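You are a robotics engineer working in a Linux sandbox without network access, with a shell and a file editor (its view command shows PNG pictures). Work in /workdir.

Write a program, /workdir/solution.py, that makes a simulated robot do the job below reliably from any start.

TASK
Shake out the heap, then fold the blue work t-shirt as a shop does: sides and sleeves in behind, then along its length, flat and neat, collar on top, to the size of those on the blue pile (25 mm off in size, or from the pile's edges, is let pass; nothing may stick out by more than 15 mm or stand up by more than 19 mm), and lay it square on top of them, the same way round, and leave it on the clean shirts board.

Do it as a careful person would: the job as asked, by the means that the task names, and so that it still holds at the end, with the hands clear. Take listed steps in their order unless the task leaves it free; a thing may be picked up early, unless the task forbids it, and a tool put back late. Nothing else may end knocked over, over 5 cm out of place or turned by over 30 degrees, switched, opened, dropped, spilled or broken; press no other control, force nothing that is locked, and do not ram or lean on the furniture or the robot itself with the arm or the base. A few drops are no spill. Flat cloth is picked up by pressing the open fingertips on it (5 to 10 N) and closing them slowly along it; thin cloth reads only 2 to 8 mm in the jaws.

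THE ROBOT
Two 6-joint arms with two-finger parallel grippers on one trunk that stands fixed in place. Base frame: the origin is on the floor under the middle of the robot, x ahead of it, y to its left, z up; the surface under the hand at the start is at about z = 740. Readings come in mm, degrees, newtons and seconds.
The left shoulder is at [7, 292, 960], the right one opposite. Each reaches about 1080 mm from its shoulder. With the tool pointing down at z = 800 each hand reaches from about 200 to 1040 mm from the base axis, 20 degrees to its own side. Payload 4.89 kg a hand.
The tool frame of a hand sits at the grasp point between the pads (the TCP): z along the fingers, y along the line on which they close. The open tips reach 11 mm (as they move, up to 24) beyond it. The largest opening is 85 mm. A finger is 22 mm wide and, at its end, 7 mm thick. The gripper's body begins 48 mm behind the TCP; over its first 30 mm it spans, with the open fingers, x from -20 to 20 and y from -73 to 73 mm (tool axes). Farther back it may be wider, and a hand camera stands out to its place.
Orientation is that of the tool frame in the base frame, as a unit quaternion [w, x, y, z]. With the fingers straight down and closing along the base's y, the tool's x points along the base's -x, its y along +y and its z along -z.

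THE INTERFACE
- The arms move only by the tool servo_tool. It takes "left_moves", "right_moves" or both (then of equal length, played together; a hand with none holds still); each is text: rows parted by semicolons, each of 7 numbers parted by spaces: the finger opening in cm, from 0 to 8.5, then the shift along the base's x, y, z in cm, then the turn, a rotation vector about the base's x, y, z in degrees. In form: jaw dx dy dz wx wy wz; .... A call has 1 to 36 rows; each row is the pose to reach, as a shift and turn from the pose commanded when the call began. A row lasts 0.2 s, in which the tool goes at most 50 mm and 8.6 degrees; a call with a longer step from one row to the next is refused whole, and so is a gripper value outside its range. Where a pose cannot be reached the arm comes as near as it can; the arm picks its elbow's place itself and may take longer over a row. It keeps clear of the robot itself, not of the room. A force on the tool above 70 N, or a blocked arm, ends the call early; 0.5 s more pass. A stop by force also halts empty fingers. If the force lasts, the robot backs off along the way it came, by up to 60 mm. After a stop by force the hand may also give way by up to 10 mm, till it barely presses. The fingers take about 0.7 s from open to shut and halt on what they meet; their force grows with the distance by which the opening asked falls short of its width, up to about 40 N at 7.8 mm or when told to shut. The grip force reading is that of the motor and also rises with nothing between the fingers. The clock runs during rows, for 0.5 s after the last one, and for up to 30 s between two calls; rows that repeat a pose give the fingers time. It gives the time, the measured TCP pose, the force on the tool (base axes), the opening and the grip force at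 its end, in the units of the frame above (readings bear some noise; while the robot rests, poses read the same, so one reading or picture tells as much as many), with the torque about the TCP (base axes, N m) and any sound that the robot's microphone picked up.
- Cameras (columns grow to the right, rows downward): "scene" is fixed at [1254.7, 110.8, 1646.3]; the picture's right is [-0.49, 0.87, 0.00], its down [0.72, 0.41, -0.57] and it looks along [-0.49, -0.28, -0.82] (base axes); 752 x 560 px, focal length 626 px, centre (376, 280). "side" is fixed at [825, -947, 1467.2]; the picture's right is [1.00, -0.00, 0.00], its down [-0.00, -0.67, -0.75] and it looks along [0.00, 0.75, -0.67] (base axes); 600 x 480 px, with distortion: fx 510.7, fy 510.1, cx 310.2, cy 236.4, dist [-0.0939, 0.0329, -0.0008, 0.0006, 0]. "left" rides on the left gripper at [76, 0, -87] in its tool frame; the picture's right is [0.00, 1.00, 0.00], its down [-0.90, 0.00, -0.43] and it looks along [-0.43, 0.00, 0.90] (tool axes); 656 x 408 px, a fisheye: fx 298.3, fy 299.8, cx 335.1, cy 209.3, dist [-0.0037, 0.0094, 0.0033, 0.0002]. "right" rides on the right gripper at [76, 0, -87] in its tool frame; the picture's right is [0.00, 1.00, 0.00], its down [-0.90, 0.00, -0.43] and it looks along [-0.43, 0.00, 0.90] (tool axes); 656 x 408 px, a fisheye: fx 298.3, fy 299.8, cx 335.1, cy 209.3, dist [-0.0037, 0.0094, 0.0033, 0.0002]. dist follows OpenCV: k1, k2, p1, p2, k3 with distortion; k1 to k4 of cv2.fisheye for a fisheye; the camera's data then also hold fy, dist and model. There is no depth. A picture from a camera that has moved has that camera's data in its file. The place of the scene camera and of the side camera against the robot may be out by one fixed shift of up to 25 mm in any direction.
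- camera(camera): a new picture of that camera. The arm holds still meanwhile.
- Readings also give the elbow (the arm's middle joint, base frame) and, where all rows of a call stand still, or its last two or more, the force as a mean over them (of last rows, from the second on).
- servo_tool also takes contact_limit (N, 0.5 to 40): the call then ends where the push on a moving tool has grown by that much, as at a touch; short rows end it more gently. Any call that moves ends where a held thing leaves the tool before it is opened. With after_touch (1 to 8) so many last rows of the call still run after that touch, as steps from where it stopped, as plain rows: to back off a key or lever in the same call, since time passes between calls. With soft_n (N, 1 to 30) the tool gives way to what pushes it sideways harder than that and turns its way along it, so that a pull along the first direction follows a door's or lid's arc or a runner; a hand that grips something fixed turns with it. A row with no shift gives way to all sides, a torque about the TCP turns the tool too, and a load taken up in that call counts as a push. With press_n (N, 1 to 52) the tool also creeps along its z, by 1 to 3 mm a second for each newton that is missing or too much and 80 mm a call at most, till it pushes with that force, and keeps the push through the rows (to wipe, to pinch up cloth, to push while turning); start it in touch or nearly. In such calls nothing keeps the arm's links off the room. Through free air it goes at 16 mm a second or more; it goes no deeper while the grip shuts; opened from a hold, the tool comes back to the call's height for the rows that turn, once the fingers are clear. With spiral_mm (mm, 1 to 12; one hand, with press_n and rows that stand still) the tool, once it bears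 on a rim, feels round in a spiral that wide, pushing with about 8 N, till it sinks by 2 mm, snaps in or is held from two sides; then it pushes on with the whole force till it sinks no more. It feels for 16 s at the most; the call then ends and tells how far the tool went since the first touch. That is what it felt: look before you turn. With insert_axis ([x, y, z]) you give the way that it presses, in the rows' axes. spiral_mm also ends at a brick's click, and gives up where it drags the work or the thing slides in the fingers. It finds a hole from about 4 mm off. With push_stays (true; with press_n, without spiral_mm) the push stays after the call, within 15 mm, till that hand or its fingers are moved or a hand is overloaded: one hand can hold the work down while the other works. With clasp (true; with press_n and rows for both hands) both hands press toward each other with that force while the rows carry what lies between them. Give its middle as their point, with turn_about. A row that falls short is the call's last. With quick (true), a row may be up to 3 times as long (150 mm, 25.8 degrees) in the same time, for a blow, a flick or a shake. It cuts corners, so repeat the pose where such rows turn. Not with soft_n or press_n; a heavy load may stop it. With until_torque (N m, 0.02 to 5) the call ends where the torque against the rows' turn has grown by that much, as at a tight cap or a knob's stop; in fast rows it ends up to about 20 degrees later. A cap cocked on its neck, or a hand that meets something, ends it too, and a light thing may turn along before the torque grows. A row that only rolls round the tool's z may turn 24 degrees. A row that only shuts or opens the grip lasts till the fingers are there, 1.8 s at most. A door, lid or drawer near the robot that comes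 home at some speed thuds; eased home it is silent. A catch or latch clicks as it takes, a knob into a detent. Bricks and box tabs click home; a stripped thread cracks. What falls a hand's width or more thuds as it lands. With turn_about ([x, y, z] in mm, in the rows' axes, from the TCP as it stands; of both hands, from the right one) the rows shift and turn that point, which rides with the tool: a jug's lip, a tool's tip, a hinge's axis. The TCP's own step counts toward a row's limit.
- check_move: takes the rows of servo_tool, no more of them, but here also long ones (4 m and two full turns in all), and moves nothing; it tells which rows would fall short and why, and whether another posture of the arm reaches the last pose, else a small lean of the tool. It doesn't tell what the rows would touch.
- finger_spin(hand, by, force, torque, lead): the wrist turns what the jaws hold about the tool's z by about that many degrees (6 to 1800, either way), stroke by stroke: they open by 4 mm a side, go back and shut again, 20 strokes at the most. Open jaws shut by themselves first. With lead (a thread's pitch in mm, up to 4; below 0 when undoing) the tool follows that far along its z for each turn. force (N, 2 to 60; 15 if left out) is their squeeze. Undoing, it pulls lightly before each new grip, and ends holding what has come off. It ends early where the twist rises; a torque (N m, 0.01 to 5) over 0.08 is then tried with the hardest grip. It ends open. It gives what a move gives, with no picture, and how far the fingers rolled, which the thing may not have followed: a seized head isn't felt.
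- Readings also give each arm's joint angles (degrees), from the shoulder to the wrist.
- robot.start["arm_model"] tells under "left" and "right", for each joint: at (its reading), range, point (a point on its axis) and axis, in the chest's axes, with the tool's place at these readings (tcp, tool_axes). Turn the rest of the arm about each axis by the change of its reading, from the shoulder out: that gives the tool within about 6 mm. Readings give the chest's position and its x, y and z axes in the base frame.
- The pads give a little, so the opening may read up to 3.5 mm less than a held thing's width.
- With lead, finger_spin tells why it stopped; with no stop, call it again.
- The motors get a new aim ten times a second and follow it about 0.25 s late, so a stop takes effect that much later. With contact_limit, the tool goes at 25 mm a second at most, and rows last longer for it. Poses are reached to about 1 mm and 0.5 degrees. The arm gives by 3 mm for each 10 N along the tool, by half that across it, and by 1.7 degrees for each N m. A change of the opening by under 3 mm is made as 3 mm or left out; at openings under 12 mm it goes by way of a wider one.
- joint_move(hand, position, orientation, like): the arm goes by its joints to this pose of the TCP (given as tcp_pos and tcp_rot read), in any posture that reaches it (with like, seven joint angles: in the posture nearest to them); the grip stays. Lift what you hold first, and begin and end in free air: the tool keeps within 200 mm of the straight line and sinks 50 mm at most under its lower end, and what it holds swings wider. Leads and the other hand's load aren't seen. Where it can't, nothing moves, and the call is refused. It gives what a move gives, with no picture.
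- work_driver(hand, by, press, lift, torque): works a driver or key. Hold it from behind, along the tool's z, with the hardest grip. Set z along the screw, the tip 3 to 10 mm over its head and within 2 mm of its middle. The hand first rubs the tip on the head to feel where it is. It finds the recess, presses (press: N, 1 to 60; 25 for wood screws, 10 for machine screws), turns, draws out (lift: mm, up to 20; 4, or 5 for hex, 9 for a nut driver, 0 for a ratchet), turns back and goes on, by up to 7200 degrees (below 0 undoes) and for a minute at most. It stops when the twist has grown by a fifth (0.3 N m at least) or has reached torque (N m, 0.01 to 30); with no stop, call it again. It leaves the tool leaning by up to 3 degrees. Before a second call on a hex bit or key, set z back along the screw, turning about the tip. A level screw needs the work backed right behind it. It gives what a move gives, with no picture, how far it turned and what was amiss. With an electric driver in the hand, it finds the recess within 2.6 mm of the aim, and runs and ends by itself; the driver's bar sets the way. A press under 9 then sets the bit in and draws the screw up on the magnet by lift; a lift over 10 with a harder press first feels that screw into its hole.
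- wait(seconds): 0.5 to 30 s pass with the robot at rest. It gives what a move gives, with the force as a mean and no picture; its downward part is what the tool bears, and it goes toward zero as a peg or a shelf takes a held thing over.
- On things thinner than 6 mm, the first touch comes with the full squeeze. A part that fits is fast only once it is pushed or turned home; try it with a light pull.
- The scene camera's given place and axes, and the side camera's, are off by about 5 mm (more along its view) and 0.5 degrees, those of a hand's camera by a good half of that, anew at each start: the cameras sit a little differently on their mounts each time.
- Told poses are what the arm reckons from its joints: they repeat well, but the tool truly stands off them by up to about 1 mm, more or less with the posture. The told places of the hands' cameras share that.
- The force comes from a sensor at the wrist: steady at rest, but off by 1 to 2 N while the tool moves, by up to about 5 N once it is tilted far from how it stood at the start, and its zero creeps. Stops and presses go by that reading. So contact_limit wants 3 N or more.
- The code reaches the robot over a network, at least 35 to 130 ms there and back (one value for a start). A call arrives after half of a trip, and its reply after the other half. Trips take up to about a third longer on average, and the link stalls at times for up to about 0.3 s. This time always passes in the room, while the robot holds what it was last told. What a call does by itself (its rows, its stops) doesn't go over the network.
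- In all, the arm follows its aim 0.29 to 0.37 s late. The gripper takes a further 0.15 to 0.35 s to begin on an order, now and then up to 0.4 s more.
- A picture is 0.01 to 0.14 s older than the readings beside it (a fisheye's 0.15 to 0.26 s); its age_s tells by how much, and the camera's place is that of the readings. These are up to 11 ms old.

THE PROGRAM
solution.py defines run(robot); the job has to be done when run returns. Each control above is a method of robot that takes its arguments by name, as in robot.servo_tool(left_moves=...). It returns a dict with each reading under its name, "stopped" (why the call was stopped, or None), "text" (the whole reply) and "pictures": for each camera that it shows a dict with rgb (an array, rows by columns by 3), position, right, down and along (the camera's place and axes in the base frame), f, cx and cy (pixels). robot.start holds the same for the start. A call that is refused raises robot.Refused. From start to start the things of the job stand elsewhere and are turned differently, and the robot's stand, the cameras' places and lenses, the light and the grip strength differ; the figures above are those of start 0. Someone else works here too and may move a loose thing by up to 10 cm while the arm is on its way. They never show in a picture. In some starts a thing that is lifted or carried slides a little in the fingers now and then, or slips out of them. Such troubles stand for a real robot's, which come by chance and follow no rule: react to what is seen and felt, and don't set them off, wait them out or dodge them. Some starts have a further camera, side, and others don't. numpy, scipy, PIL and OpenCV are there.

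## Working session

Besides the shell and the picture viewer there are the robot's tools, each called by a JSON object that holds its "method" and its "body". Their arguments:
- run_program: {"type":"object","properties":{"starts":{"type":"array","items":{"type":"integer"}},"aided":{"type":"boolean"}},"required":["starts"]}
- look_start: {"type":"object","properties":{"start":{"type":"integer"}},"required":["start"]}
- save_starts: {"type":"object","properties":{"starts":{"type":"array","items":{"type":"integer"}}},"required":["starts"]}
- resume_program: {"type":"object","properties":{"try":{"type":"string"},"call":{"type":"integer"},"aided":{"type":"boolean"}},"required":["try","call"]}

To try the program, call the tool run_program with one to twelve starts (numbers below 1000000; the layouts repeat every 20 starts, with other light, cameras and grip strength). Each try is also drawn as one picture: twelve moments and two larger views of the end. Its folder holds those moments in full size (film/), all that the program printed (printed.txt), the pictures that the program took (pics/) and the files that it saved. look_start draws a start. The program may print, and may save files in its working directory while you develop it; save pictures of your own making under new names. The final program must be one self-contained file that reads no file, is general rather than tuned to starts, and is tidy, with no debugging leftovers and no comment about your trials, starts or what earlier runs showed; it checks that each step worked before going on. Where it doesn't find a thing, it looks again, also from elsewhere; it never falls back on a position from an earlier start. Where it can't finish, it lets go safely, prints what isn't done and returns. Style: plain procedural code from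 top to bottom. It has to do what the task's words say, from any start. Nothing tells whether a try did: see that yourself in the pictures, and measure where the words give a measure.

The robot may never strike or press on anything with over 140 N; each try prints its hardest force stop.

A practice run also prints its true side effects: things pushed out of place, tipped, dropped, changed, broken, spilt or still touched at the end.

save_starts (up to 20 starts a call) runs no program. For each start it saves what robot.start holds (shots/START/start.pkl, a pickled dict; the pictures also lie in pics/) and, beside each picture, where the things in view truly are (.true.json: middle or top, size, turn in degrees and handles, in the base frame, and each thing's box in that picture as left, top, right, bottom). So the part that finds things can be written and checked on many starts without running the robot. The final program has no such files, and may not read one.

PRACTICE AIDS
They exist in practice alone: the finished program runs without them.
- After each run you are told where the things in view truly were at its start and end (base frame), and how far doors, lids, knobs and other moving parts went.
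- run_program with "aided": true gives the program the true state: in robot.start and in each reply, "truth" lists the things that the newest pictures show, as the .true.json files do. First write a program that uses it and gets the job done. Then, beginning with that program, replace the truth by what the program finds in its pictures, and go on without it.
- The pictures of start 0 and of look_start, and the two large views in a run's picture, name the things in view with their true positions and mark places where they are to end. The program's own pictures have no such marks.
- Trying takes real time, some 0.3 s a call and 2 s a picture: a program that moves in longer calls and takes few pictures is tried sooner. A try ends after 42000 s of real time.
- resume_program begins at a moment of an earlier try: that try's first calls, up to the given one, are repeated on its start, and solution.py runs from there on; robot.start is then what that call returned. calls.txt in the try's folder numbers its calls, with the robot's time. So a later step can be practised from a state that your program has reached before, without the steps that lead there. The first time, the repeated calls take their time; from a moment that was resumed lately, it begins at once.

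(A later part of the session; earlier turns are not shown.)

View /workdir/v/scene_a.png

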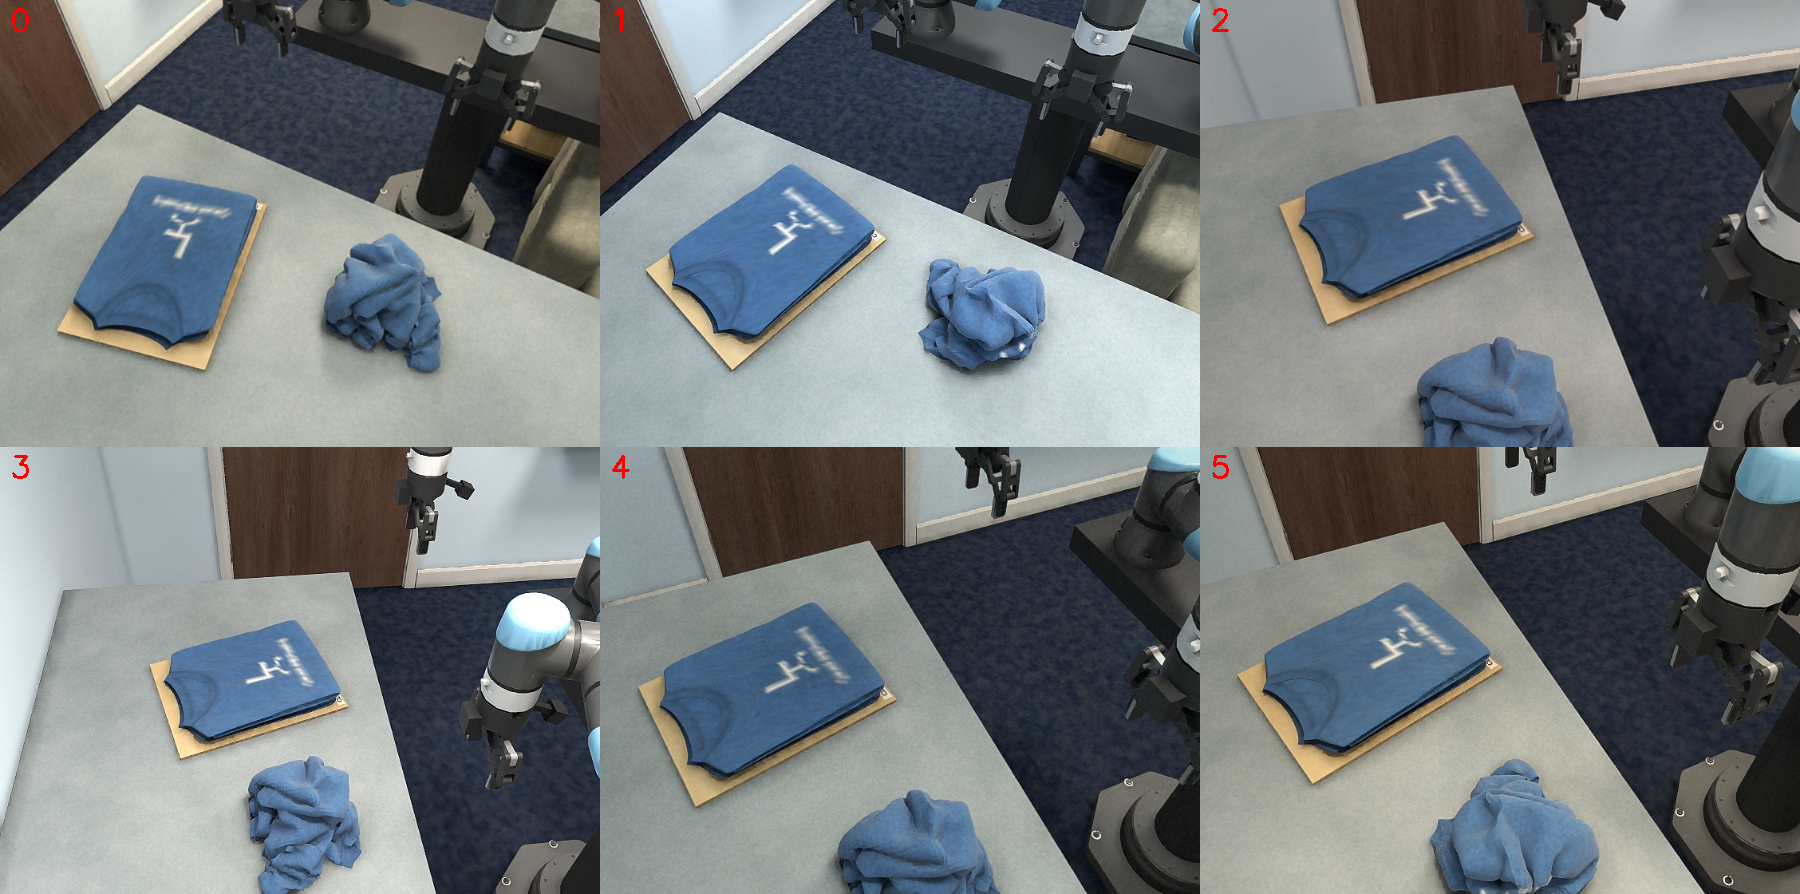

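View /workdir/v/scene_b.png

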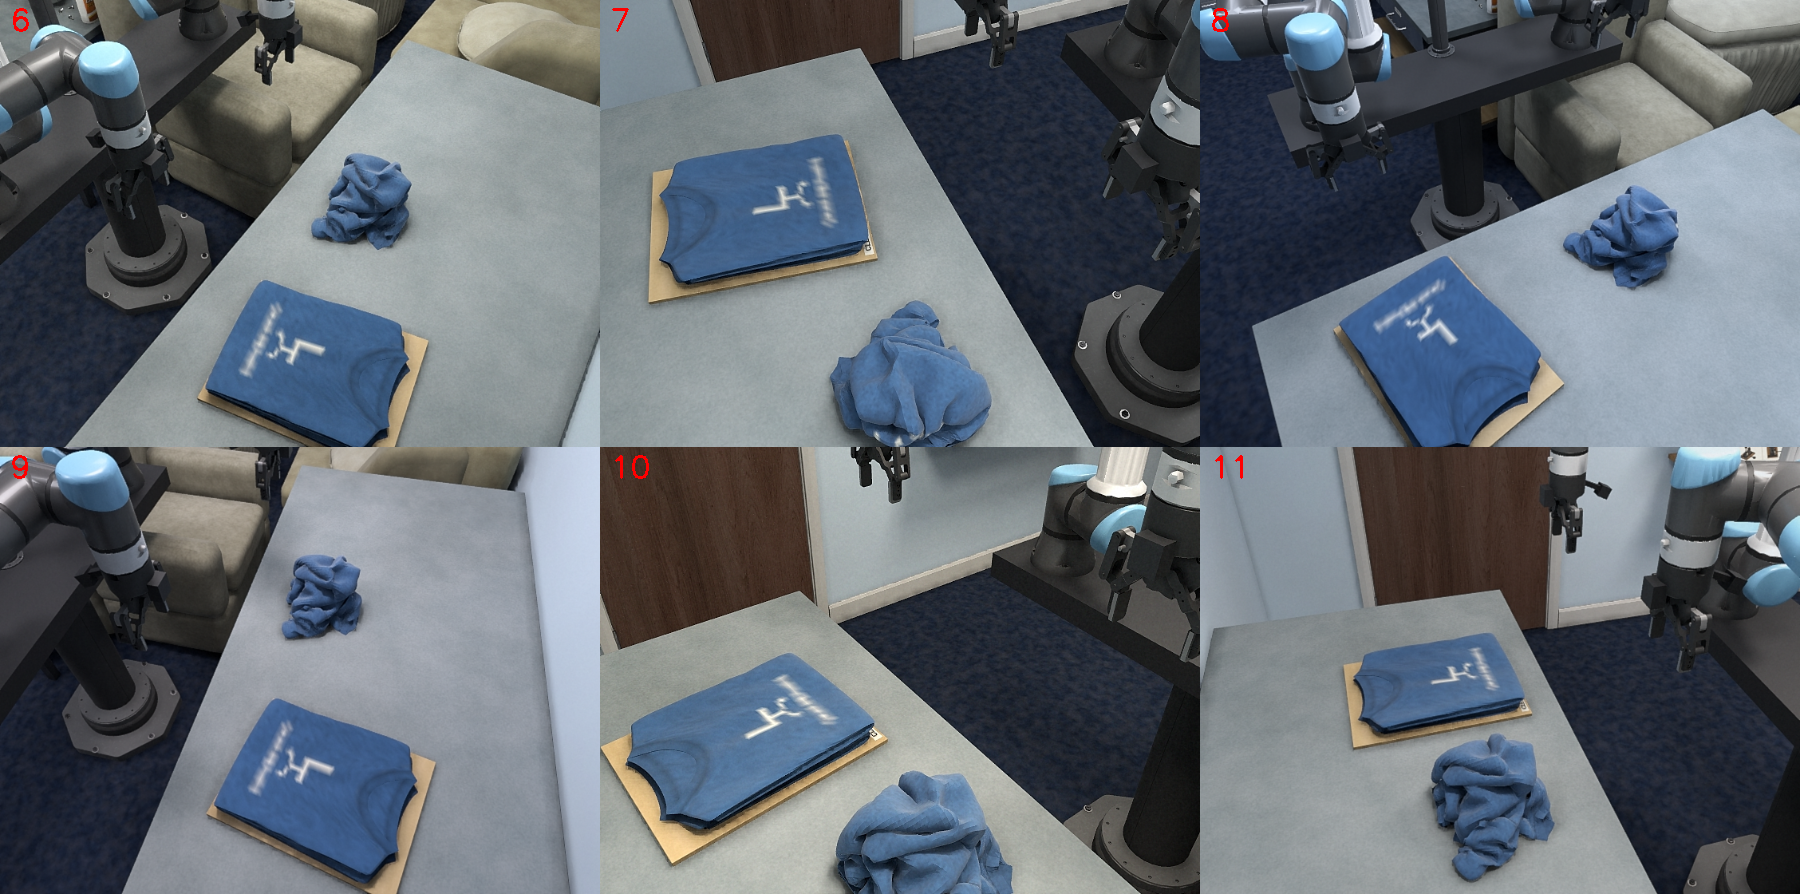

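View /workdir/v/scene_c.png

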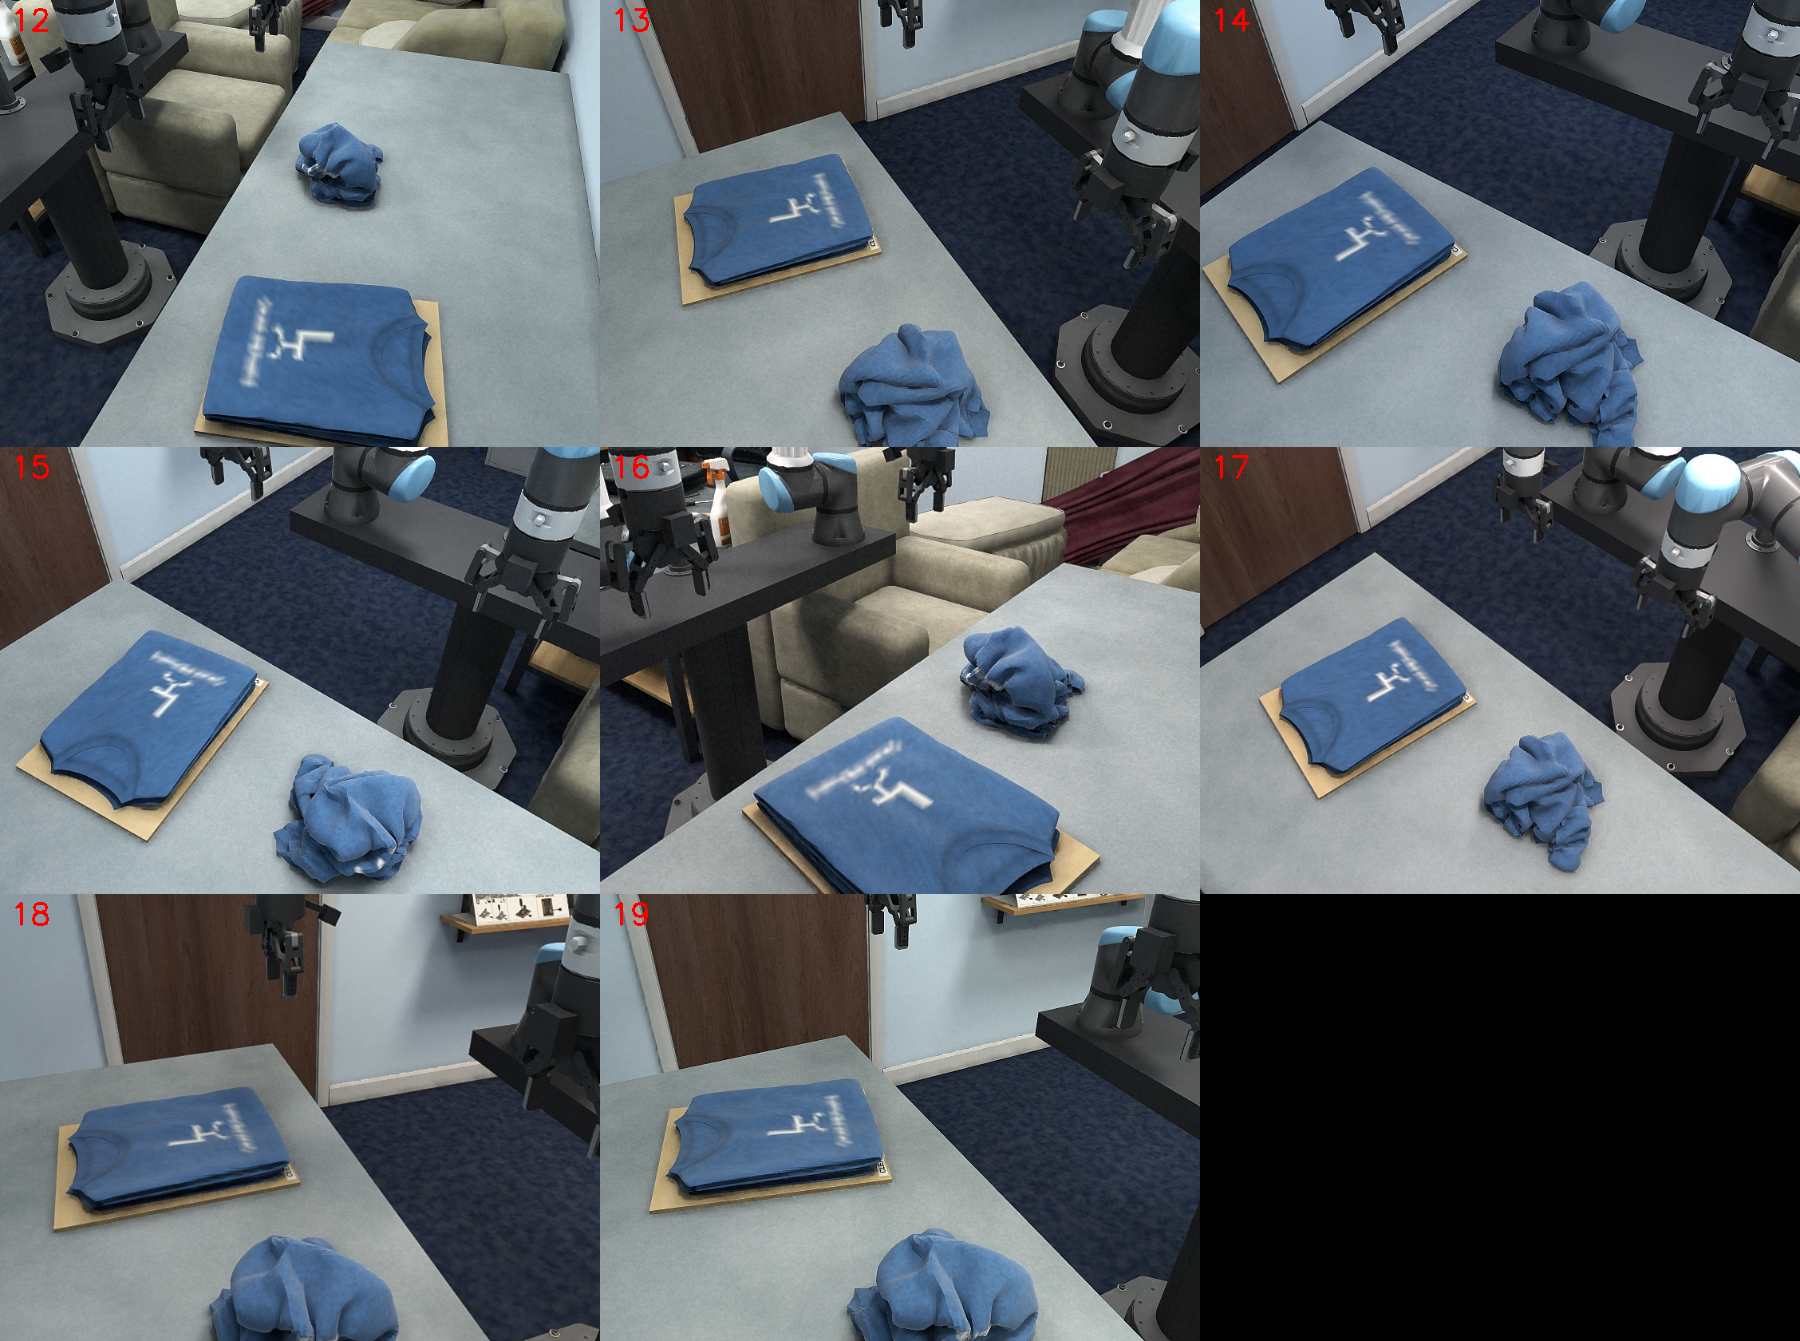

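```bash
cd /workdir; python3 - <<EOF
import pickle,numpy as np,cv2
ims=[]
for i in range(20):
    s=pickle.load(open(f'shots/{i}/start.pkl','rb'))
    p=s['pictures']['side']
    print(i,p['position'],p['along'],p['f'],p['rgb'].shape, s['pictures']['scene']['f'], s['pictures']['scene']['rgb'].shape, s['pictures']['left']['f'], s['pictures']['left']['rgb'].shape, s['pictures']['left'].get('model'))
    im=p['rgb'][:,:,::-1].copy()
    im=cv2.resize(im,(360,288))
    cv2.putText(im,str(i),(10,30),0,1,(0,0,255),2)
    ims.append(im)
cv2.imwrite(f'v/side.png',np.vstack([np.hstack(ims[k:k+5]) for k in range(0,len(ims),5)]))
EOF
```

```text
0 [ 825.  -947.  1467.2] [ 0.0036  0.7457 -0.6662] 510.7 (480, 600, 3) 626.0 (560, 752, 3) 298.3 (408, 656, 3) fisheye
1 [1156.2 -636.1 1612.3] [-0.4579  0.4721 -0.7533] 565.1 (480, 600, 3) 619.8 (560, 752, 3) 298.3 (408, 656, 3) fisheye
2 [1039.3 -787.6 1602.6] [-0.2537  0.6287 -0.7351] 479.2 (480, 600, 3) 743.0 (560, 752, 3) 298.3 (408, 656, 3) fisheye
3 [1030.4 -736.4 1615.5] [-0.292   0.5821 -0.7588] 530.7 (480, 600, 3) 769.3 (560, 752, 3) 298.3 (408, 656, 3) fisheye
4 [1139.1 -710.  1628.3] [-0.3974  0.5315 -0.748 ] 538.0 (480, 600, 3) 719.9 (560, 752, 3) 298.3 (408, 656, 3) fisheye
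5 [1198.3 -804.4 1471.2] [-0.4474  0.6575 -0.6063] 599.3 (480, 600, 3) 726.4 (560, 752, 3) 298.3 (408, 656, 3) fisheye
6 [ 988.1  289.5 1643.7] [-0.2881 -0.5109 -0.8099] 533.8 (480, 600, 3) 769.3 (560, 752, 3) 298.3 (408, 656, 3) fisheye
7 [1148.1 -674.4 1602.2] [-0.402   0.5548 -0.7284] 526.8 (480, 600, 3) 725.5 (560, 752, 3) 298.3 (408, 656, 3) fisheye
8 [1136.9  280.5 1647.2] [-0.4775 -0.4237 -0.7697] 544.6 (480, 600, 3) 613.8 (560, 752, 3) 298.3 (408, 656, 3) fisheye
9 [ 977.1  300.4 1662.4] [-0.2248 -0.5252 -0.8208] 553.1 (480, 600, 3) 559.3 (560, 752, 3) 298.3 (408, 656, 3) fisheye
10 [ 1162.5 -1081.2  1702.1] [-0.319  0.722 -0.614] 599.3 (480, 600, 3) 756.5 (560, 752, 3) 298.3 (408, 656, 3) fisheye
11 [ 950.2 -864.  1446.7] [-0.2356  0.7615 -0.6038] 516.3 (480, 600, 3) 769.3 (560, 752, 3) 298.3 (408, 656, 3) fisheye
12 [ 949.2  433.5 1524.2] [-0.2111 -0.7053 -0.6767] 559.3 (480, 600, 3) 620.9 (560, 752, 3) 298.3 (408, 656, 3) fisheye
13 [1168.9 -900.5 1442.9] [-0.4509  0.6778 -0.5807] 584.6 (480, 600, 3) 656.9 (560, 752, 3) 298.3 (408, 656, 3) fisheye
14 [ 291.1 -830.2 1388.4] [ 0.4463  0.6475 -0.6177] 505.6 (480, 600, 3) 711.2 (560, 752, 3) 298.3 (408, 656, 3) fisheye
15 [1075.  -722.9 1579. ] [-0.3858  0.5912 -0.7083] 547.0 (480, 600, 3) 672.8 (560, 752, 3) 298.3 (408, 656, 3) fisheye
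16 [ 927.5  393.5 1570.9] [-0.2559 -0.6192 -0.7424] 563.7 (480, 600, 3) 769.3 (560, 752, 3) 298.3 (408, 656, 3) fisheye
17 [ 881.9 -759.7 1635.5] [-0.1148  0.5801 -0.8064] 447.4 (480, 600, 3) 769.3 (560, 752, 3) 298.3 (408, 656, 3) fisheye
18 [ 409.4 -791.7 1370.1] [ 0.378   0.6858 -0.6219] 565.8 (480, 600, 3) 748.0 (560, 752, 3) 298.3 (408, 656, 3) fisheye
19 [1171.4 -912.1 1391.6] [-0.4215  0.7425 -0.5205] 571.1 (480, 600, 3) 728.3 (560, 752, 3) 298.3 (408, 656, 3) fisheye
```

View /workdir/v/side.png

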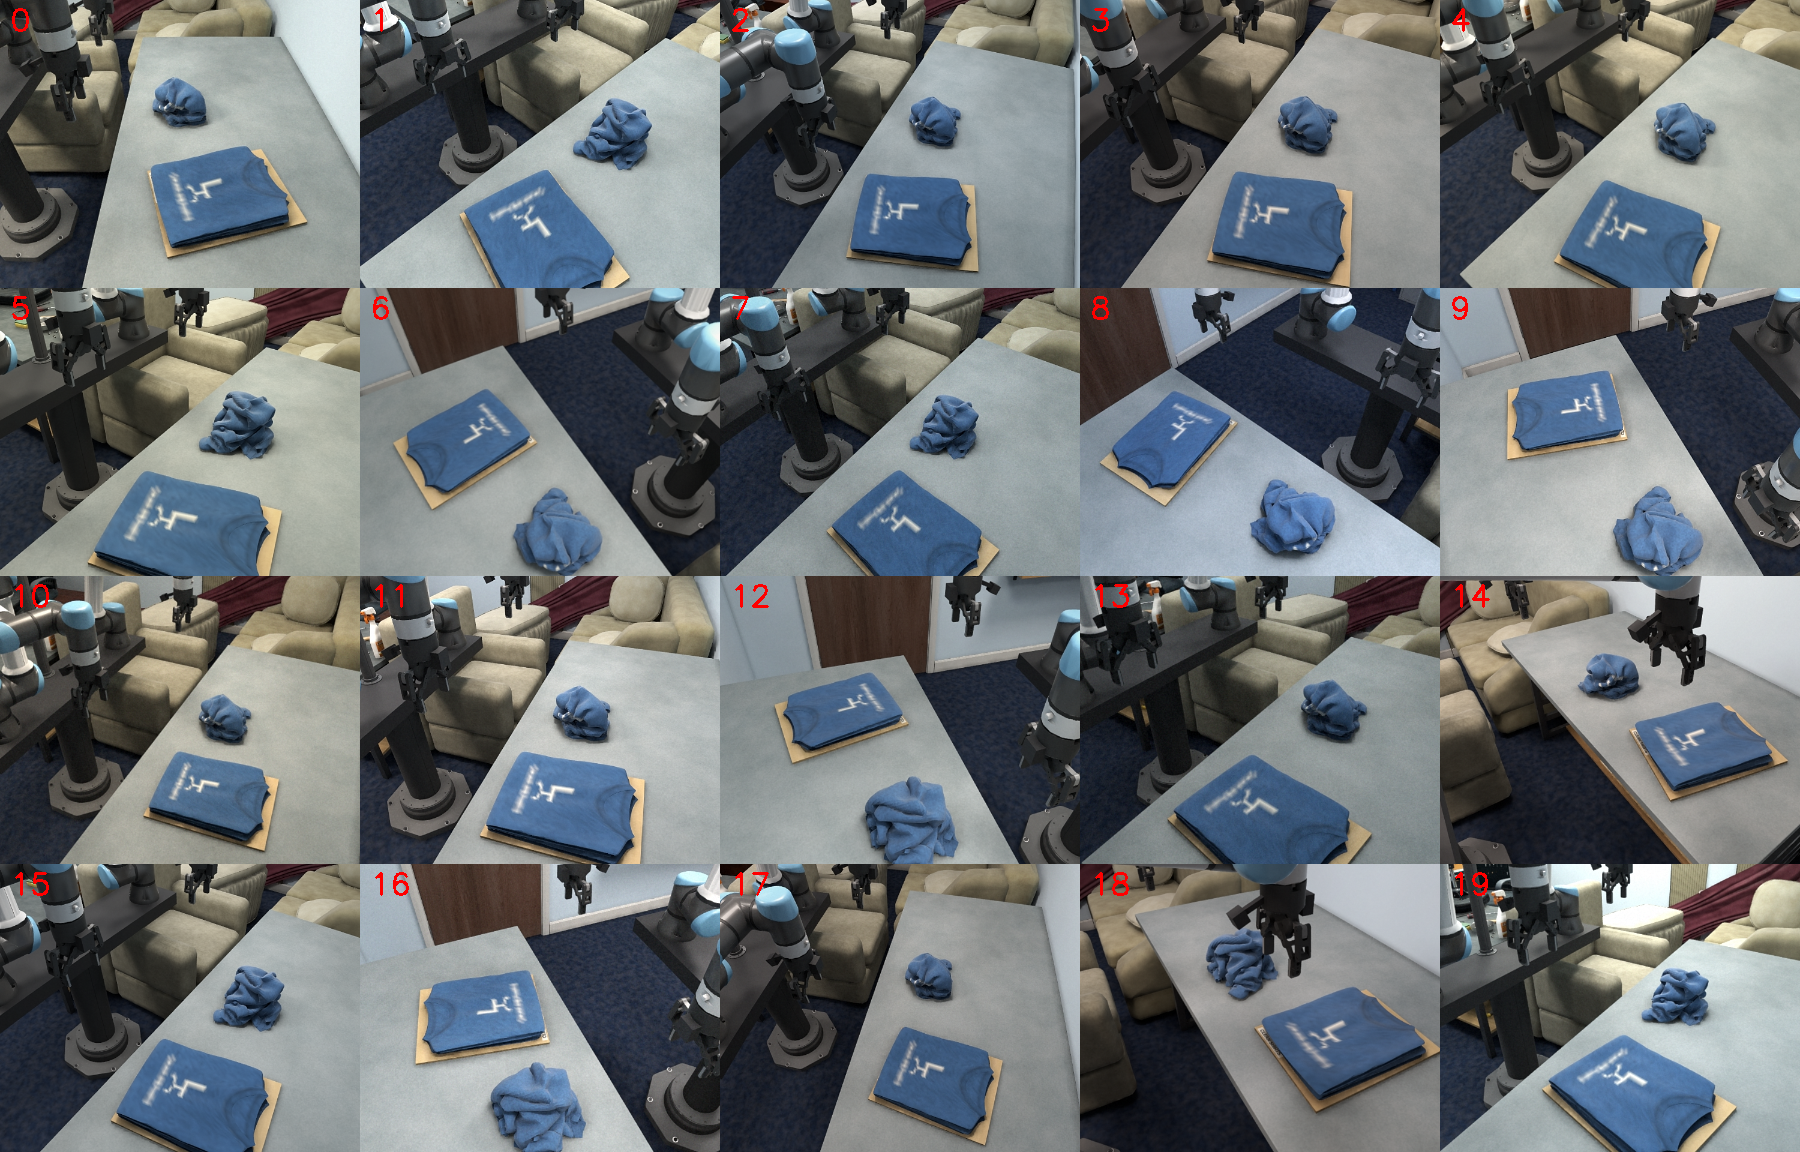

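```bash
cd /workdir; mkdir -p dev; cat > dev/geo.py <<'EOF'
import numpy as np, cv2, pickle, json
def project(p, P):
    P=np.asarray(P,float); d=P-np.asarray(p['position'])
    x=d@np.asarray(p['right']); y=d@np.asarray(p['down']); z=d@np.asarray(p['along'])
    f=p['f']; fy=p.get('fy',f); k=p.get('dist')
    if p.get('model')=='fisheye':
        r=np.hypot(x,y)+1e-9; t=np.arctan2(r,z); t2=t*t
        td=t*(1+t2*(k[0]+t2*(k[1]+t2*(k[2]+t2*k[3]))))
        u=x/r*td; v=y/r*td; ok=t<1.2
    else:
        zz=np.maximum(z,1e-6); u=x/zz; v=y/zz; ok=(z>1)&(u*u+v*v<1.2)
        if k is not None:
            r2=u*u+v*v; g=1+r2*(k[0]+r2*(k[1]+r2*k[4]))
            u,v=u*g+2*k[2]*u*v+k[3]*(r2+2*u*u), v*g+k[2]*(r2+2*v*v)+2*k[3]*u*v
    return np.stack([p['cx']+f*u,p['cy']+fy*v],-1),ok
def top(p,z=740,x0=400,x1=1500,y0=-1000,y1=1100,s=2.0):
    xs=np.arange(x1,x0,-s); ys=np.arange(y1,y0,-s)
    X,Y=np.meshgrid(xs,ys,indexing='ij')
    uv,ok=project(p,np.stack([X,Y,np.full_like(X,z)],-1))
    uv[~ok]=-10
    return cv2.remap(p['rgb'],uv[...,0].astype(np.float32),uv[...,1].astype(np.float32),cv2.INTER_LINEAR)
def grid(im,x1=1500,y1=1100,s=2.0,step=100):
    im=np.ascontiguousarray(im)
    for x in range(int(x1//step*step),-500,-step):
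        r=int((x1-x)/s)
        if r<im.shape[0]:
            cv2.line(im,(0,r),(8,r),(255,255,0),1); cv2.putText(im,str(x),(10,r+4),0,.35,(255,255,0),1)
    for y in range(int(y1//step*step),-1500,-step):
        c=int((y1-y)/s)
        if c<im.shape[1]:
            cv2.line(im,(c,0),(c,8),(255,255,0),1); cv2.putText(im,str(y),(c-12,20),0,.35,(255,255,0),1)
    return im
def loadpic(path):
    p=json.load(open(path[:-4]+'.json')); p['rgb']=cv2.imread(path)[:,:,::-1].copy()
    for k in('position','right','down','along'): p[k]=np.array(p[k])
    return p
EOF
python3 - <<EOF
import sys; sys.path.insert(0,'dev')
from geo import *
rows=[]
for i,cs in((0,('left','side')),(9,('left','scene')),(3,('right','scene'))):
    s=pickle.load(open(f'shots/{i}/start.pkl','rb'))
    rows.append(np.hstack([grid(top(s['pictures'][c],s=2.5),s=2.5) for c in cs]))
cv2.imwrite('v/top.png',np.vstack(rows)[:,:,::-1])
EOF
```

```text
(no output)
```

View /workdir/v/top.png

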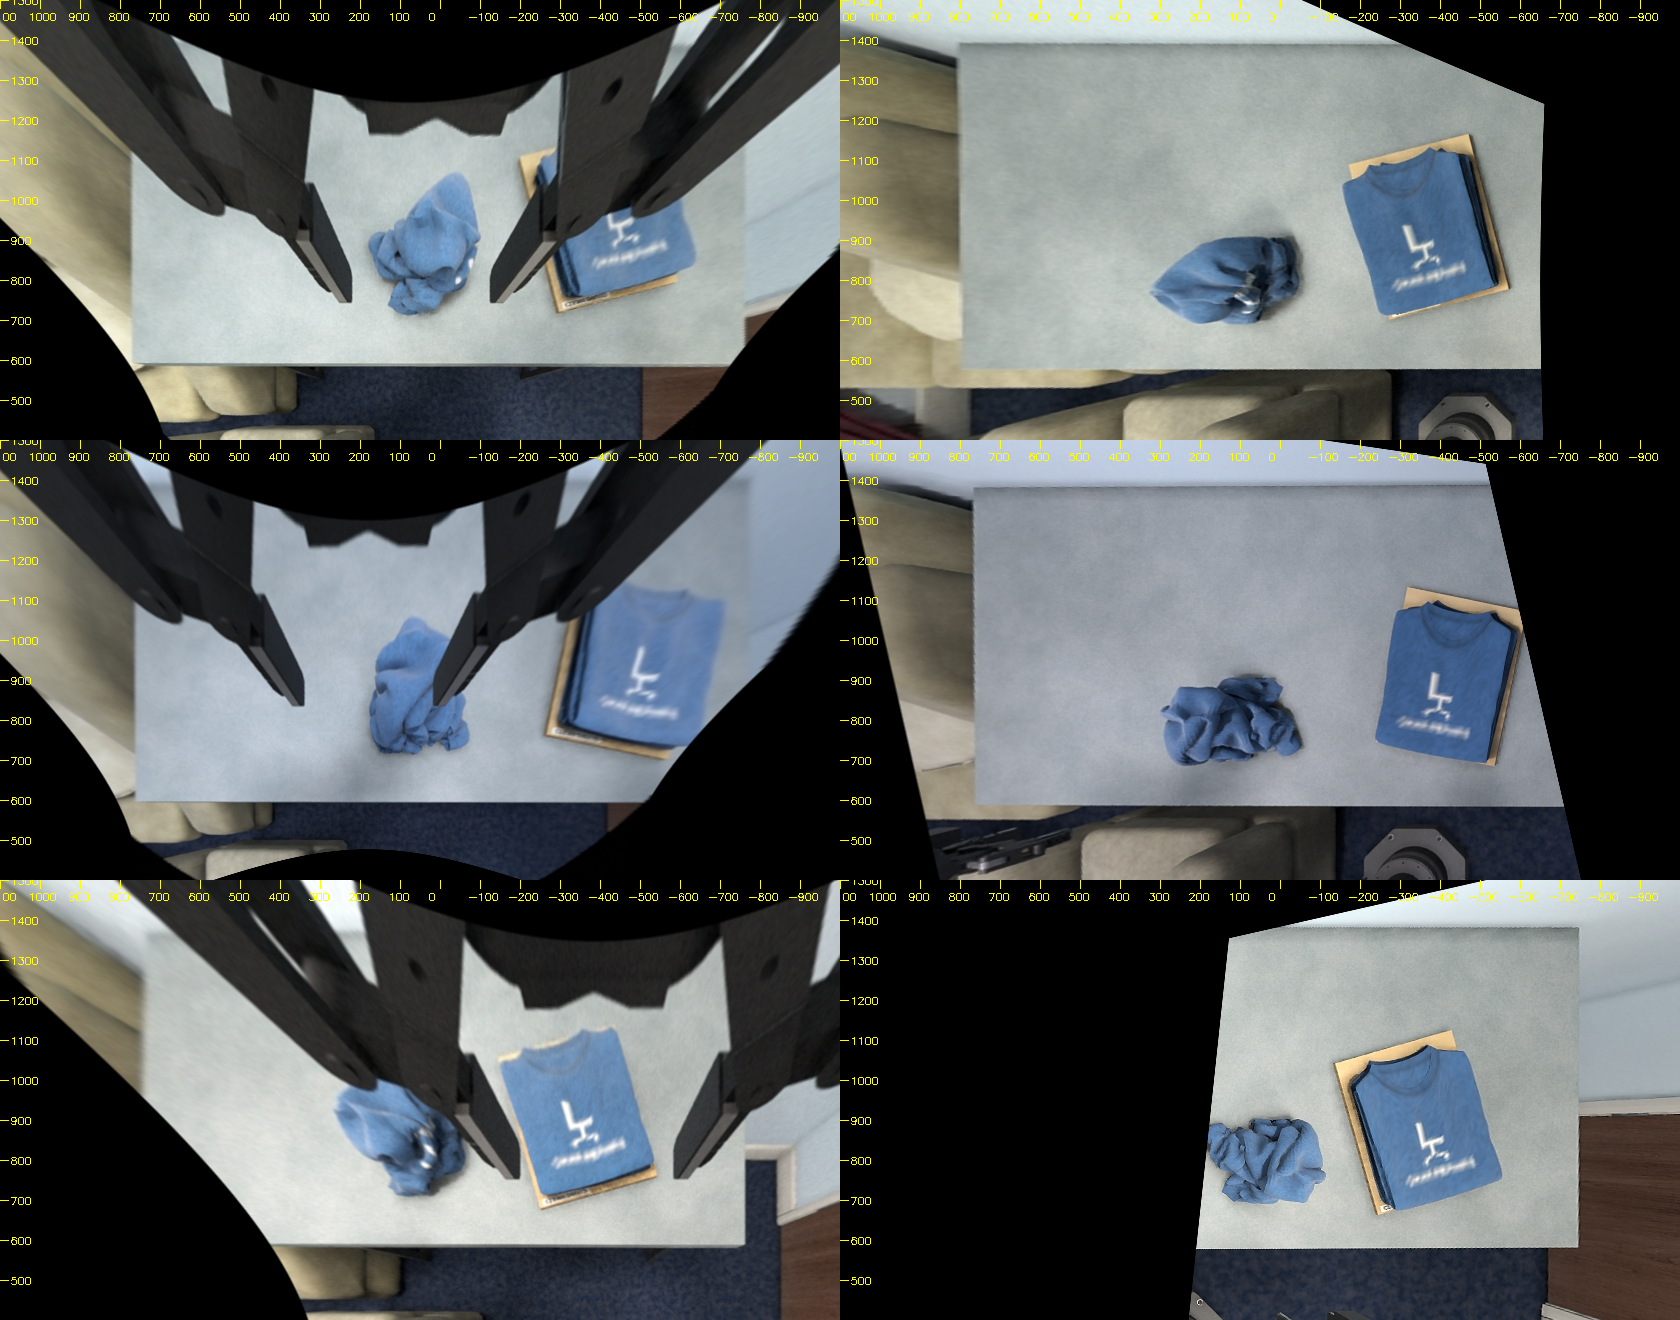

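```bash
cd /workdir; cat > dev/kin.py <<'EOF'
import numpy as np, pickle
from scipy.spatial.transform import Rotation as Rot
S=pickle.load(open('/workdir/shots/0/start.pkl','rb')); AM=S['arm_model']; CH=np.array([0,0,960.])
J=[0,1,3,4,5,6]
def fk(hand,q):
    m=AM[hand]; R=np.eye(3); t=np.zeros(3); axes=[];pts=[]
    for k,j in enumerate(J):
        a=np.array(m['axis'][j]); p=np.array(m['point'][j]); a=a/np.linalg.norm(a)
        axes.append(R@a); pts.append(R@p+t+CH)
        Q=Rot.from_rotvec(a*np.radians(q[k]-m['at'][j])).as_matrix()
        t=R@(p-Q@p)+t; R=R@Q
    return R@np.array(m['tcp'])+t+CH, R@np.array(m['tool_axes']).T, np.array(axes),np.array(pts)
def ik(hand,P,R,q=None,n=60):
    m=AM[hand]; lo=np.array([m['range'][j][0] for j in J]); hi=np.array([m['range'][j][1] for j in J])
    q=np.array([m['at'][j] for j in J]) if q is None else np.array(q,float)
    for _ in range(n):
        p,r,ax,pt=fk(hand,q)
        e=np.r_[(P-p)/300,Rot.from_matrix(R@r.T).as_rotvec()]
        if np.linalg.norm(e)<1e-3: break
        Jm=np.vstack([np.cross(ax,p-pt).T/300,ax.T])
        dq=Jm.T@np.linalg.solve(Jm@Jm.T+1e-3*np.eye(6),e)
        dq*=min(1,0.3/np.abs(dq).max())
        q=np.clip(q+np.degrees(dq),lo,hi)
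    return q,np.linalg.norm(e)<5e-3
def ori(tilt=0,az=0,roll=0):
    R=np.diag([-1.,1,-1])@Rot.from_euler('z',roll,degrees=True).as_matrix()
    return Rot.from_euler('z',az,degrees=True).as_matrix()@Rot.from_euler('y',-tilt,degrees=True).as_matrix()@R
if __name__=='__main__':
    for h in('left','right'):
        print(np.round(fk(h,[0,0,90,90,90,0])[3]),fk(h,[0,0,90,90,90,0])[0])
    for z in (750,800,1100,1400,1700):
      for tilt in (0,20,30,45,60,75,90):
        r=1200;q=None
        best=0
        for r in range(450,1200,5):
            q2,ok=ik('left',np.array([60+r,420,z]),ori(tilt),q)
            if ok: q=q2;best=r
            elif best: break
        print(z,tilt,best,end=' | ')
      print()
EOF
python3 dev/kin.py
```

```text
[[  60.  420.  960.]
 [  60.  282.  960.]
 [  60.  413. 1385.]
 [ 452.  413. 1385.]
 [ 452.  286. 1385.]
 [ 552.  286. 1285.]] [ 551.99958441  286.03601931 1143.01164497]
[[  60. -420.  960.]
 [  60. -282.  960.]
 [  60. -413. 1385.]
 [ 452. -413. 1385.]
 [ 452. -286. 1385.]
 [ 552. -286. 1285.]] [ 552.0202135  -286.04145752 1142.92441981]
750 0 925 | 750 20 1000 | 750 30 1030 | 750 45 1060 | 750 60 1065 | 750 75 1050 | 750 90 1005 | 
800 0 920 | 800 20 1000 | 800 30 1030 | 800 45 1065 | 800 60 1075 | 800 75 1060 | 800 90 1025 | 
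1100 0 830 | 1100 20 930 | 1100 30 975 | 1100 45 1030 | 1100 60 1065 | 1100 75 1080 | 1100 90 1065 | 
1400 0 565 | 1400 20 705 | 1400 30 775 | 1400 45 865 | 1400 60 935 | 1400 75 980 | 1400 90 995 | 
1700 0 0 | 1700 20 0 | 1700 30 0 | 1700 45 0 | 1700 60 545 | 1700 75 690 | 1700 90 765 | 
```

```bash
cd /workdir; cat > dev/lib0.py <<'EOF'
import time
import numpy as np, cv2
from scipy.spatial.transform import Rotation as Rot

HANDS=('left','right')
class S: pass
def begin(robot):
    S.robot=robot; S.last=robot.start; S.t0=time.time()
    S.jaw={h:(8.5 if robot.start[h+'_width']>80 else 0 if robot.start[h+'_width']<20 else robot.start[h+'_width']/10) for h in HANDS}
def pos(h): return np.array(S.last[h+'_tcp_pos'],float)
def rot(h):
    w,x,y,z=S.last[h+'_tcp_rot']; return Rot.from_quat([x,y,z,w]).as_matrix()
def ori(tilt=0,az=0,roll=0):
    R=np.diag([-1.,1,-1])@Rot.from_euler('z',roll,degrees=True).as_matrix()
    return Rot.from_euler('z',az,degrees=True).as_matrix()@Rot.from_euler('y',-tilt,degrees=True).as_matrix()@R
def log(tag=''):
    r=S.last
    print(f"[{time.time()-S.t0:6.0f}s t={r['t']:.1f}] {tag}", *(f"{h[0]}:{np.round(pos(h)).astype(int).tolist()} F{r[h+'_wrist_force']} w{r[h+'_width']} g{r[h+'_finger_force']}" for h in HANDS), r.get('stopped') or '',flush=True)
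    for t in r.get('truth',{}).get('things',[]) if isinstance(r.get('truth'),dict) else r.get('truth',[]) or []:
        if 'own_corners' in t: print('     ',{k:t[k] for k in('own_corners','neck','lies_open','top_z') if k in t})
def play(paths,tag='',**kw):
    """paths: hand -> list of (p,R,jaw) rows"""
    n=len(next(iter(paths.values())))
    base={h:(pos(h),rot(h)) for h in paths}
    for i in range(0,n,36):
        a={}
        for h,rows in paths.items():
            p0,R0=base[h]
            a[h+'_moves']='; '.join(' '.join(f'{v:.3f}' for v in (j,*((p-p0)/10),*Rot.from_matrix(R@R0.T).as_rotvec(degrees=True))) for p,R,j in rows[i:i+36])
            e=rows[i:i+36][-1]; base[h]=(e[0],e[1]); S.jaw[h]=e[2]
        S.last=S.robot.servo_tool(**a,**kw)
        if S.last['stopped']: break
    log(tag)
    return S.last
def go(tag='',step=48,turn=8.2,hold=0,**kw):
    """left=[(p,R,jaw),...] waypoints, None keeps"""
    ways={h:kw.pop(h) for h in HANDS if h in kw}
    ways={h:(w if isinstance(w,list) else [w]) for h,w in ways.items()}
    cur={h:(pos(h),rot(h),S.jaw[h]) for h in ways}; out={h:[] for h in ways}
    for k in range(len(next(iter(ways.values())))):
        n=1;nxt={}
        for h in ways:
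            w=tuple(ways[h][k])+(None,)*3
            nxt[h]=tuple(c if v is None else (np.array(v,float) if i<2 else v) for i,(c,v) in enumerate(zip(cur[h],w)))
            n=max(n,np.ceil(np.linalg.norm(nxt[h][0]-cur[h][0])/step),np.ceil(np.degrees(Rot.from_matrix(nxt[h][1]@cur[h][1].T).magnitude())/turn))
        for h in ways:
            rv=Rot.from_matrix(nxt[h][1]@cur[h][1].T).as_rotvec()
            for i in range(1,int(n)+1):
                s=i/n; out[h].append((cur[h][0]+s*(nxt[h][0]-cur[h][0]),Rot.from_rotvec(rv*s).as_matrix()@cur[h][1],nxt[h][2]))
        cur=nxt
    for h in out: out[h]+=[out[h][-1]]*hold
    return play(out,tag,**kw)
def jaws(seq,*hands,**kw):
    return play({h:[(pos(h),rot(h),j) for j in seq] for h in hands},'jaws',**kw)
def snap(*cams):
    out=[]
    for c in cams:
        r=S.robot.camera(camera=c); out.append(r['pictures'][c])
        if 'left_tcp_pos' in r: S.last=r
    log('snap '+' '.join(cams))
    return out
EOF
cat > dev/mk.sh <<'EOF'
#!/bin/bash
cat /workdir/dev/lib0.py "$1" > /workdir/solution.py
EOF
chmod +x dev/mk.sh
cat > dev/e1.py <<'EOF'
def run(robot):
    begin(robot)
    go('above',left=([823,50,950],ori(0,0)))
    go('down',left=([823,50,830],))
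    print(S.last['text']); print(list(S.last), list(S.last['pictures']))
    jaws([0,0,0,0],'left')
    go('lift',left=[([800,60,1100],),([650,150,1400],ori(45,-20)),([600,150,1700],ori(90,-20))],right=[([560,-400,1100],),([500,-480,1150],ori(40,30)),([450,-560,1200],ori(70,70))],hold=3)
    snap('right','scene','side','left')
    print(S.last['text'])
EOF
dev/mk.sh dev/e1.py
```

```text
(no output)
```

{"method": "run_program", "body": {"starts": [0], "aided": true}}

```text
start 0: the program ran to its end; ended at 13 s after 8 calls; force stops 0; side effects: work tee is still touched; picture: runs/002_start0/film.png
truly, at the start (base frame, mm): clean shirts board top [945.0, -379.0, 781.0], turned -76.0 degrees; blue work t-shirt middle [823.0, 37.0, 784.0], its own corners (two of the hem, then the upper outer ends) [[917.0, 45.0, 743.0], [813.0, 19.0, 742.0], [904.0, 162.0, 752.0], [892.0, -22.0, 741.0]], the middle of its top edge [714.0, 69.0, 744.0], 12% lying open; folded work t-shirt middle [936.0, -378.0, 778.0], turned -74.0 degrees
truly, at the end (base frame, mm): clean shirts board top [945.0, -379.0, 781.0], turned -76.0 degrees; blue work t-shirt middle [644.0, 120.0, 1561.0], its own corners (two of the hem, then the upper outer ends) [[718.0, 156.0, 1558.0], [691.0, 117.0, 1612.0], [702.0, 84.0, 1400.0], [553.0, 101.0, 1345.0]], the middle of its top edge [668.0, 102.0, 1365.0], 8% lying open
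.8, 4.2, 0.0, 98.8, 103.0, 90.1, -7.8]
right_elbow: [91.9, -417.2, 1384.1]
left joints allow a turn about the tool's z of: [190.0, -150.0]
chest position: [-0.1, -0.1, 960.1]
chest axes: [[1.0, 0.0, 0.0], [0.0, 1.0, 0.0], [0.0, 0.0, 1.0]]
['stopped', 'text', 't', 'left_tcp_pos', 'left_tcp_rot', 'left_wrist_force', 'left_ft_torque', 'left_width', 'left_finger_force', 'left_joint angles', 'left_elbow', 'right_tcp_pos', 'right_tcp_rot', 'right_wrist_force', 'right_ft_torque', 'right_width', 'right_finger_force', 'right_joint angles', 'right_elbow', "left joints allow a turn about the tool's z of", 'chest position', 'chest axes', 'truth', 'pictures'] []
[   127s t=6.7] jaws l:[823, 49, 830] F[0.1, 0.1, 0.5] w10.1 g37.6 r:[587, -358, 1054] F[0.2, 0.0, -0.9] w85.3 g0.1 
      {'own_corners': [[917.0, 45.0, 742.0], [813.0, 19.0, 741.0], [902.0, 164.0, 752.0], [892.0, -22.0, 741.0]], 'neck': [714.0, 69.0, 744.0], 'lies_open': 0.12, 'top_z': 867.0}
[   306s t=12.3] lift l:[600, 150, 1699] F[3.0, 2.0, -5.1] w9.7 g36.3 r:[450, -560, 1200] F[-2.9, 5.4, -0.6] w85.3 g0.1 
      {'own_corners': [[717.0, 158.0, 1558.0], [691.0, 119.0, 1612.0], [698.0, 92.0, 1398.0], [552.0, 106.0, 1346.0]], 'neck': [663.0, 111.0, 1364.0], 'lies_open': 0.08, 'top_z': 1754.0}
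[   325s t=12.3] snap right scene side left l:[600, 150, 1699] F[3.0, 2.0, -5.1] w9.7 g36.3 r:[450, -560, 1200] F[-2.9, 5.4, -0.6] w85.3 g0.1 
      {'own_corners': [[717.0, 158.0, 1558.0], [691.0, 119.0, 1612.0], [698.0, 92.0, 1398.0], [552.0, 106.0, 1346.0]], 'neck': [663.0, 111.0, 1364.0], 'lies_open': 0.08, 'top_z': 1754.0}
t: 12.3
left_tcp_pos: [600.3, 150.5, 1699.4]
left_tcp_rot: [0.696, 0.122, 0.697, -0.122]
left_wrist_force: [3.0, 2.0, -5.1]
left_mean force: [2.91, 1.79, -4.58]
left_ft_torque: [-0.17, -0.38, -0.29]
left_width: 9.7
left_finger_force: 36.3
left_joint angles: [9.4, 1.5, 0.0, 55.2, 146.6, 79.6, 0.0]
left_elbow: [69.9, 411.1, 1385.2]
right_tcp_pos: [449.8, -560.3, 1199.8]
right_tcp_rot: [0.472, -0.469, 0.671, 0.328]
right_wrist_force: [-2.9, 5.4, -0.6]
right_mean force: [-3.51, 5.58, -0.09]
right_ft_torque: [-0.23, -0.17, -0.62]
right_width: 85.3
right_finger_force: 0.1
right_joint angles: [-65.2, 2.0, 0.0, 90.1, 29.0, 48.3, -161.4]
right_elbow: [72.9, -430.9, 1385.1]
left joints allow a turn about the tool's z of: [170.0, -170.0]
right joints allow a turn about the tool's z of: [330.0, -10.0]
chest position: [-0.1, -0.1, 960.1]
chest axes: [[1.0, 0.0, 0.0], [0.0, 1.0, -0.0001], [0.0, 0.0001, 1.0]]
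```

```bash
cd /workdir; ls -R runs/002_start0 | head -60; cat runs/002_start0/calls.txt | cut -c1-200; head -8 runs/002_start0/printed.txt
```

```text
runs/002_start0:
calls.txt
film
film.png
pics
printed.txt
solution.py

runs/002_start0/film:
00_0s.png
01_0s.png
02_7s.png
03_7s.png
04_7s.png
05_12s.png
06_12s.png
07_12s.png
08_12s.png
09_12s.png
10_13s.png
11_13s.png

runs/002_start0/pics:
000_left.json
000_left.png
000_right.json
000_right.png
000_scene.json
000_scene.png
000_side.json
000_side.png
007_right.json
007_right.png
008_scene.json
008_scene.png
009_side.json
009_side.png
010_left.json
010_left.png
1 1.9 s servo_tool
2 3.2 s servo_tool
3 6.7 s servo_tool
4 12.3 s servo_tool
5 12.3 s camera
6 12.4 s camera
7 12.5 s camera
8 12.6 s camera
[     4s t=1.9] above l:[823, 50, 950] F[-0.4, -0.6, 0.3] w85.3 g0.0 r:[587, -358, 1054] F[0.1, -0.1, -0.2] w85.3 g0.0 
      {'own_corners': [[917.0, 45.0, 743.0], [813.0, 19.0, 742.0], [904.0, 162.0, 752.0], [892.0, -22.0, 741.0]], 'neck': [714.0, 69.0, 744.0], 'lies_open': 0.12, 'top_z': 884.0}
[    17s t=3.2] down l:[823, 50, 831] F[-0.4, -0.4, 0.4] w85.3 g0.0 r:[587, -358, 1054] F[0.1, 0.3, -0.6] w85.3 g0.2 
      {'own_corners': [[917.0, 45.0, 743.0], [813.0, 19.0, 742.0], [904.0, 162.0, 752.0], [892.0, -22.0, 741.0]], 'neck': [714.0, 69.0, 744.0], 'lies_open': 0.12, 'top_z': 870.0}
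t: 3.2
left_tcp_pos: [823.4, 49.5, 830.6]
left_tcp_rot: [-0.001, 0.0, 1.0, 0.0]
left_wrist_force: [-0.4, -0.4, 0.4]
```

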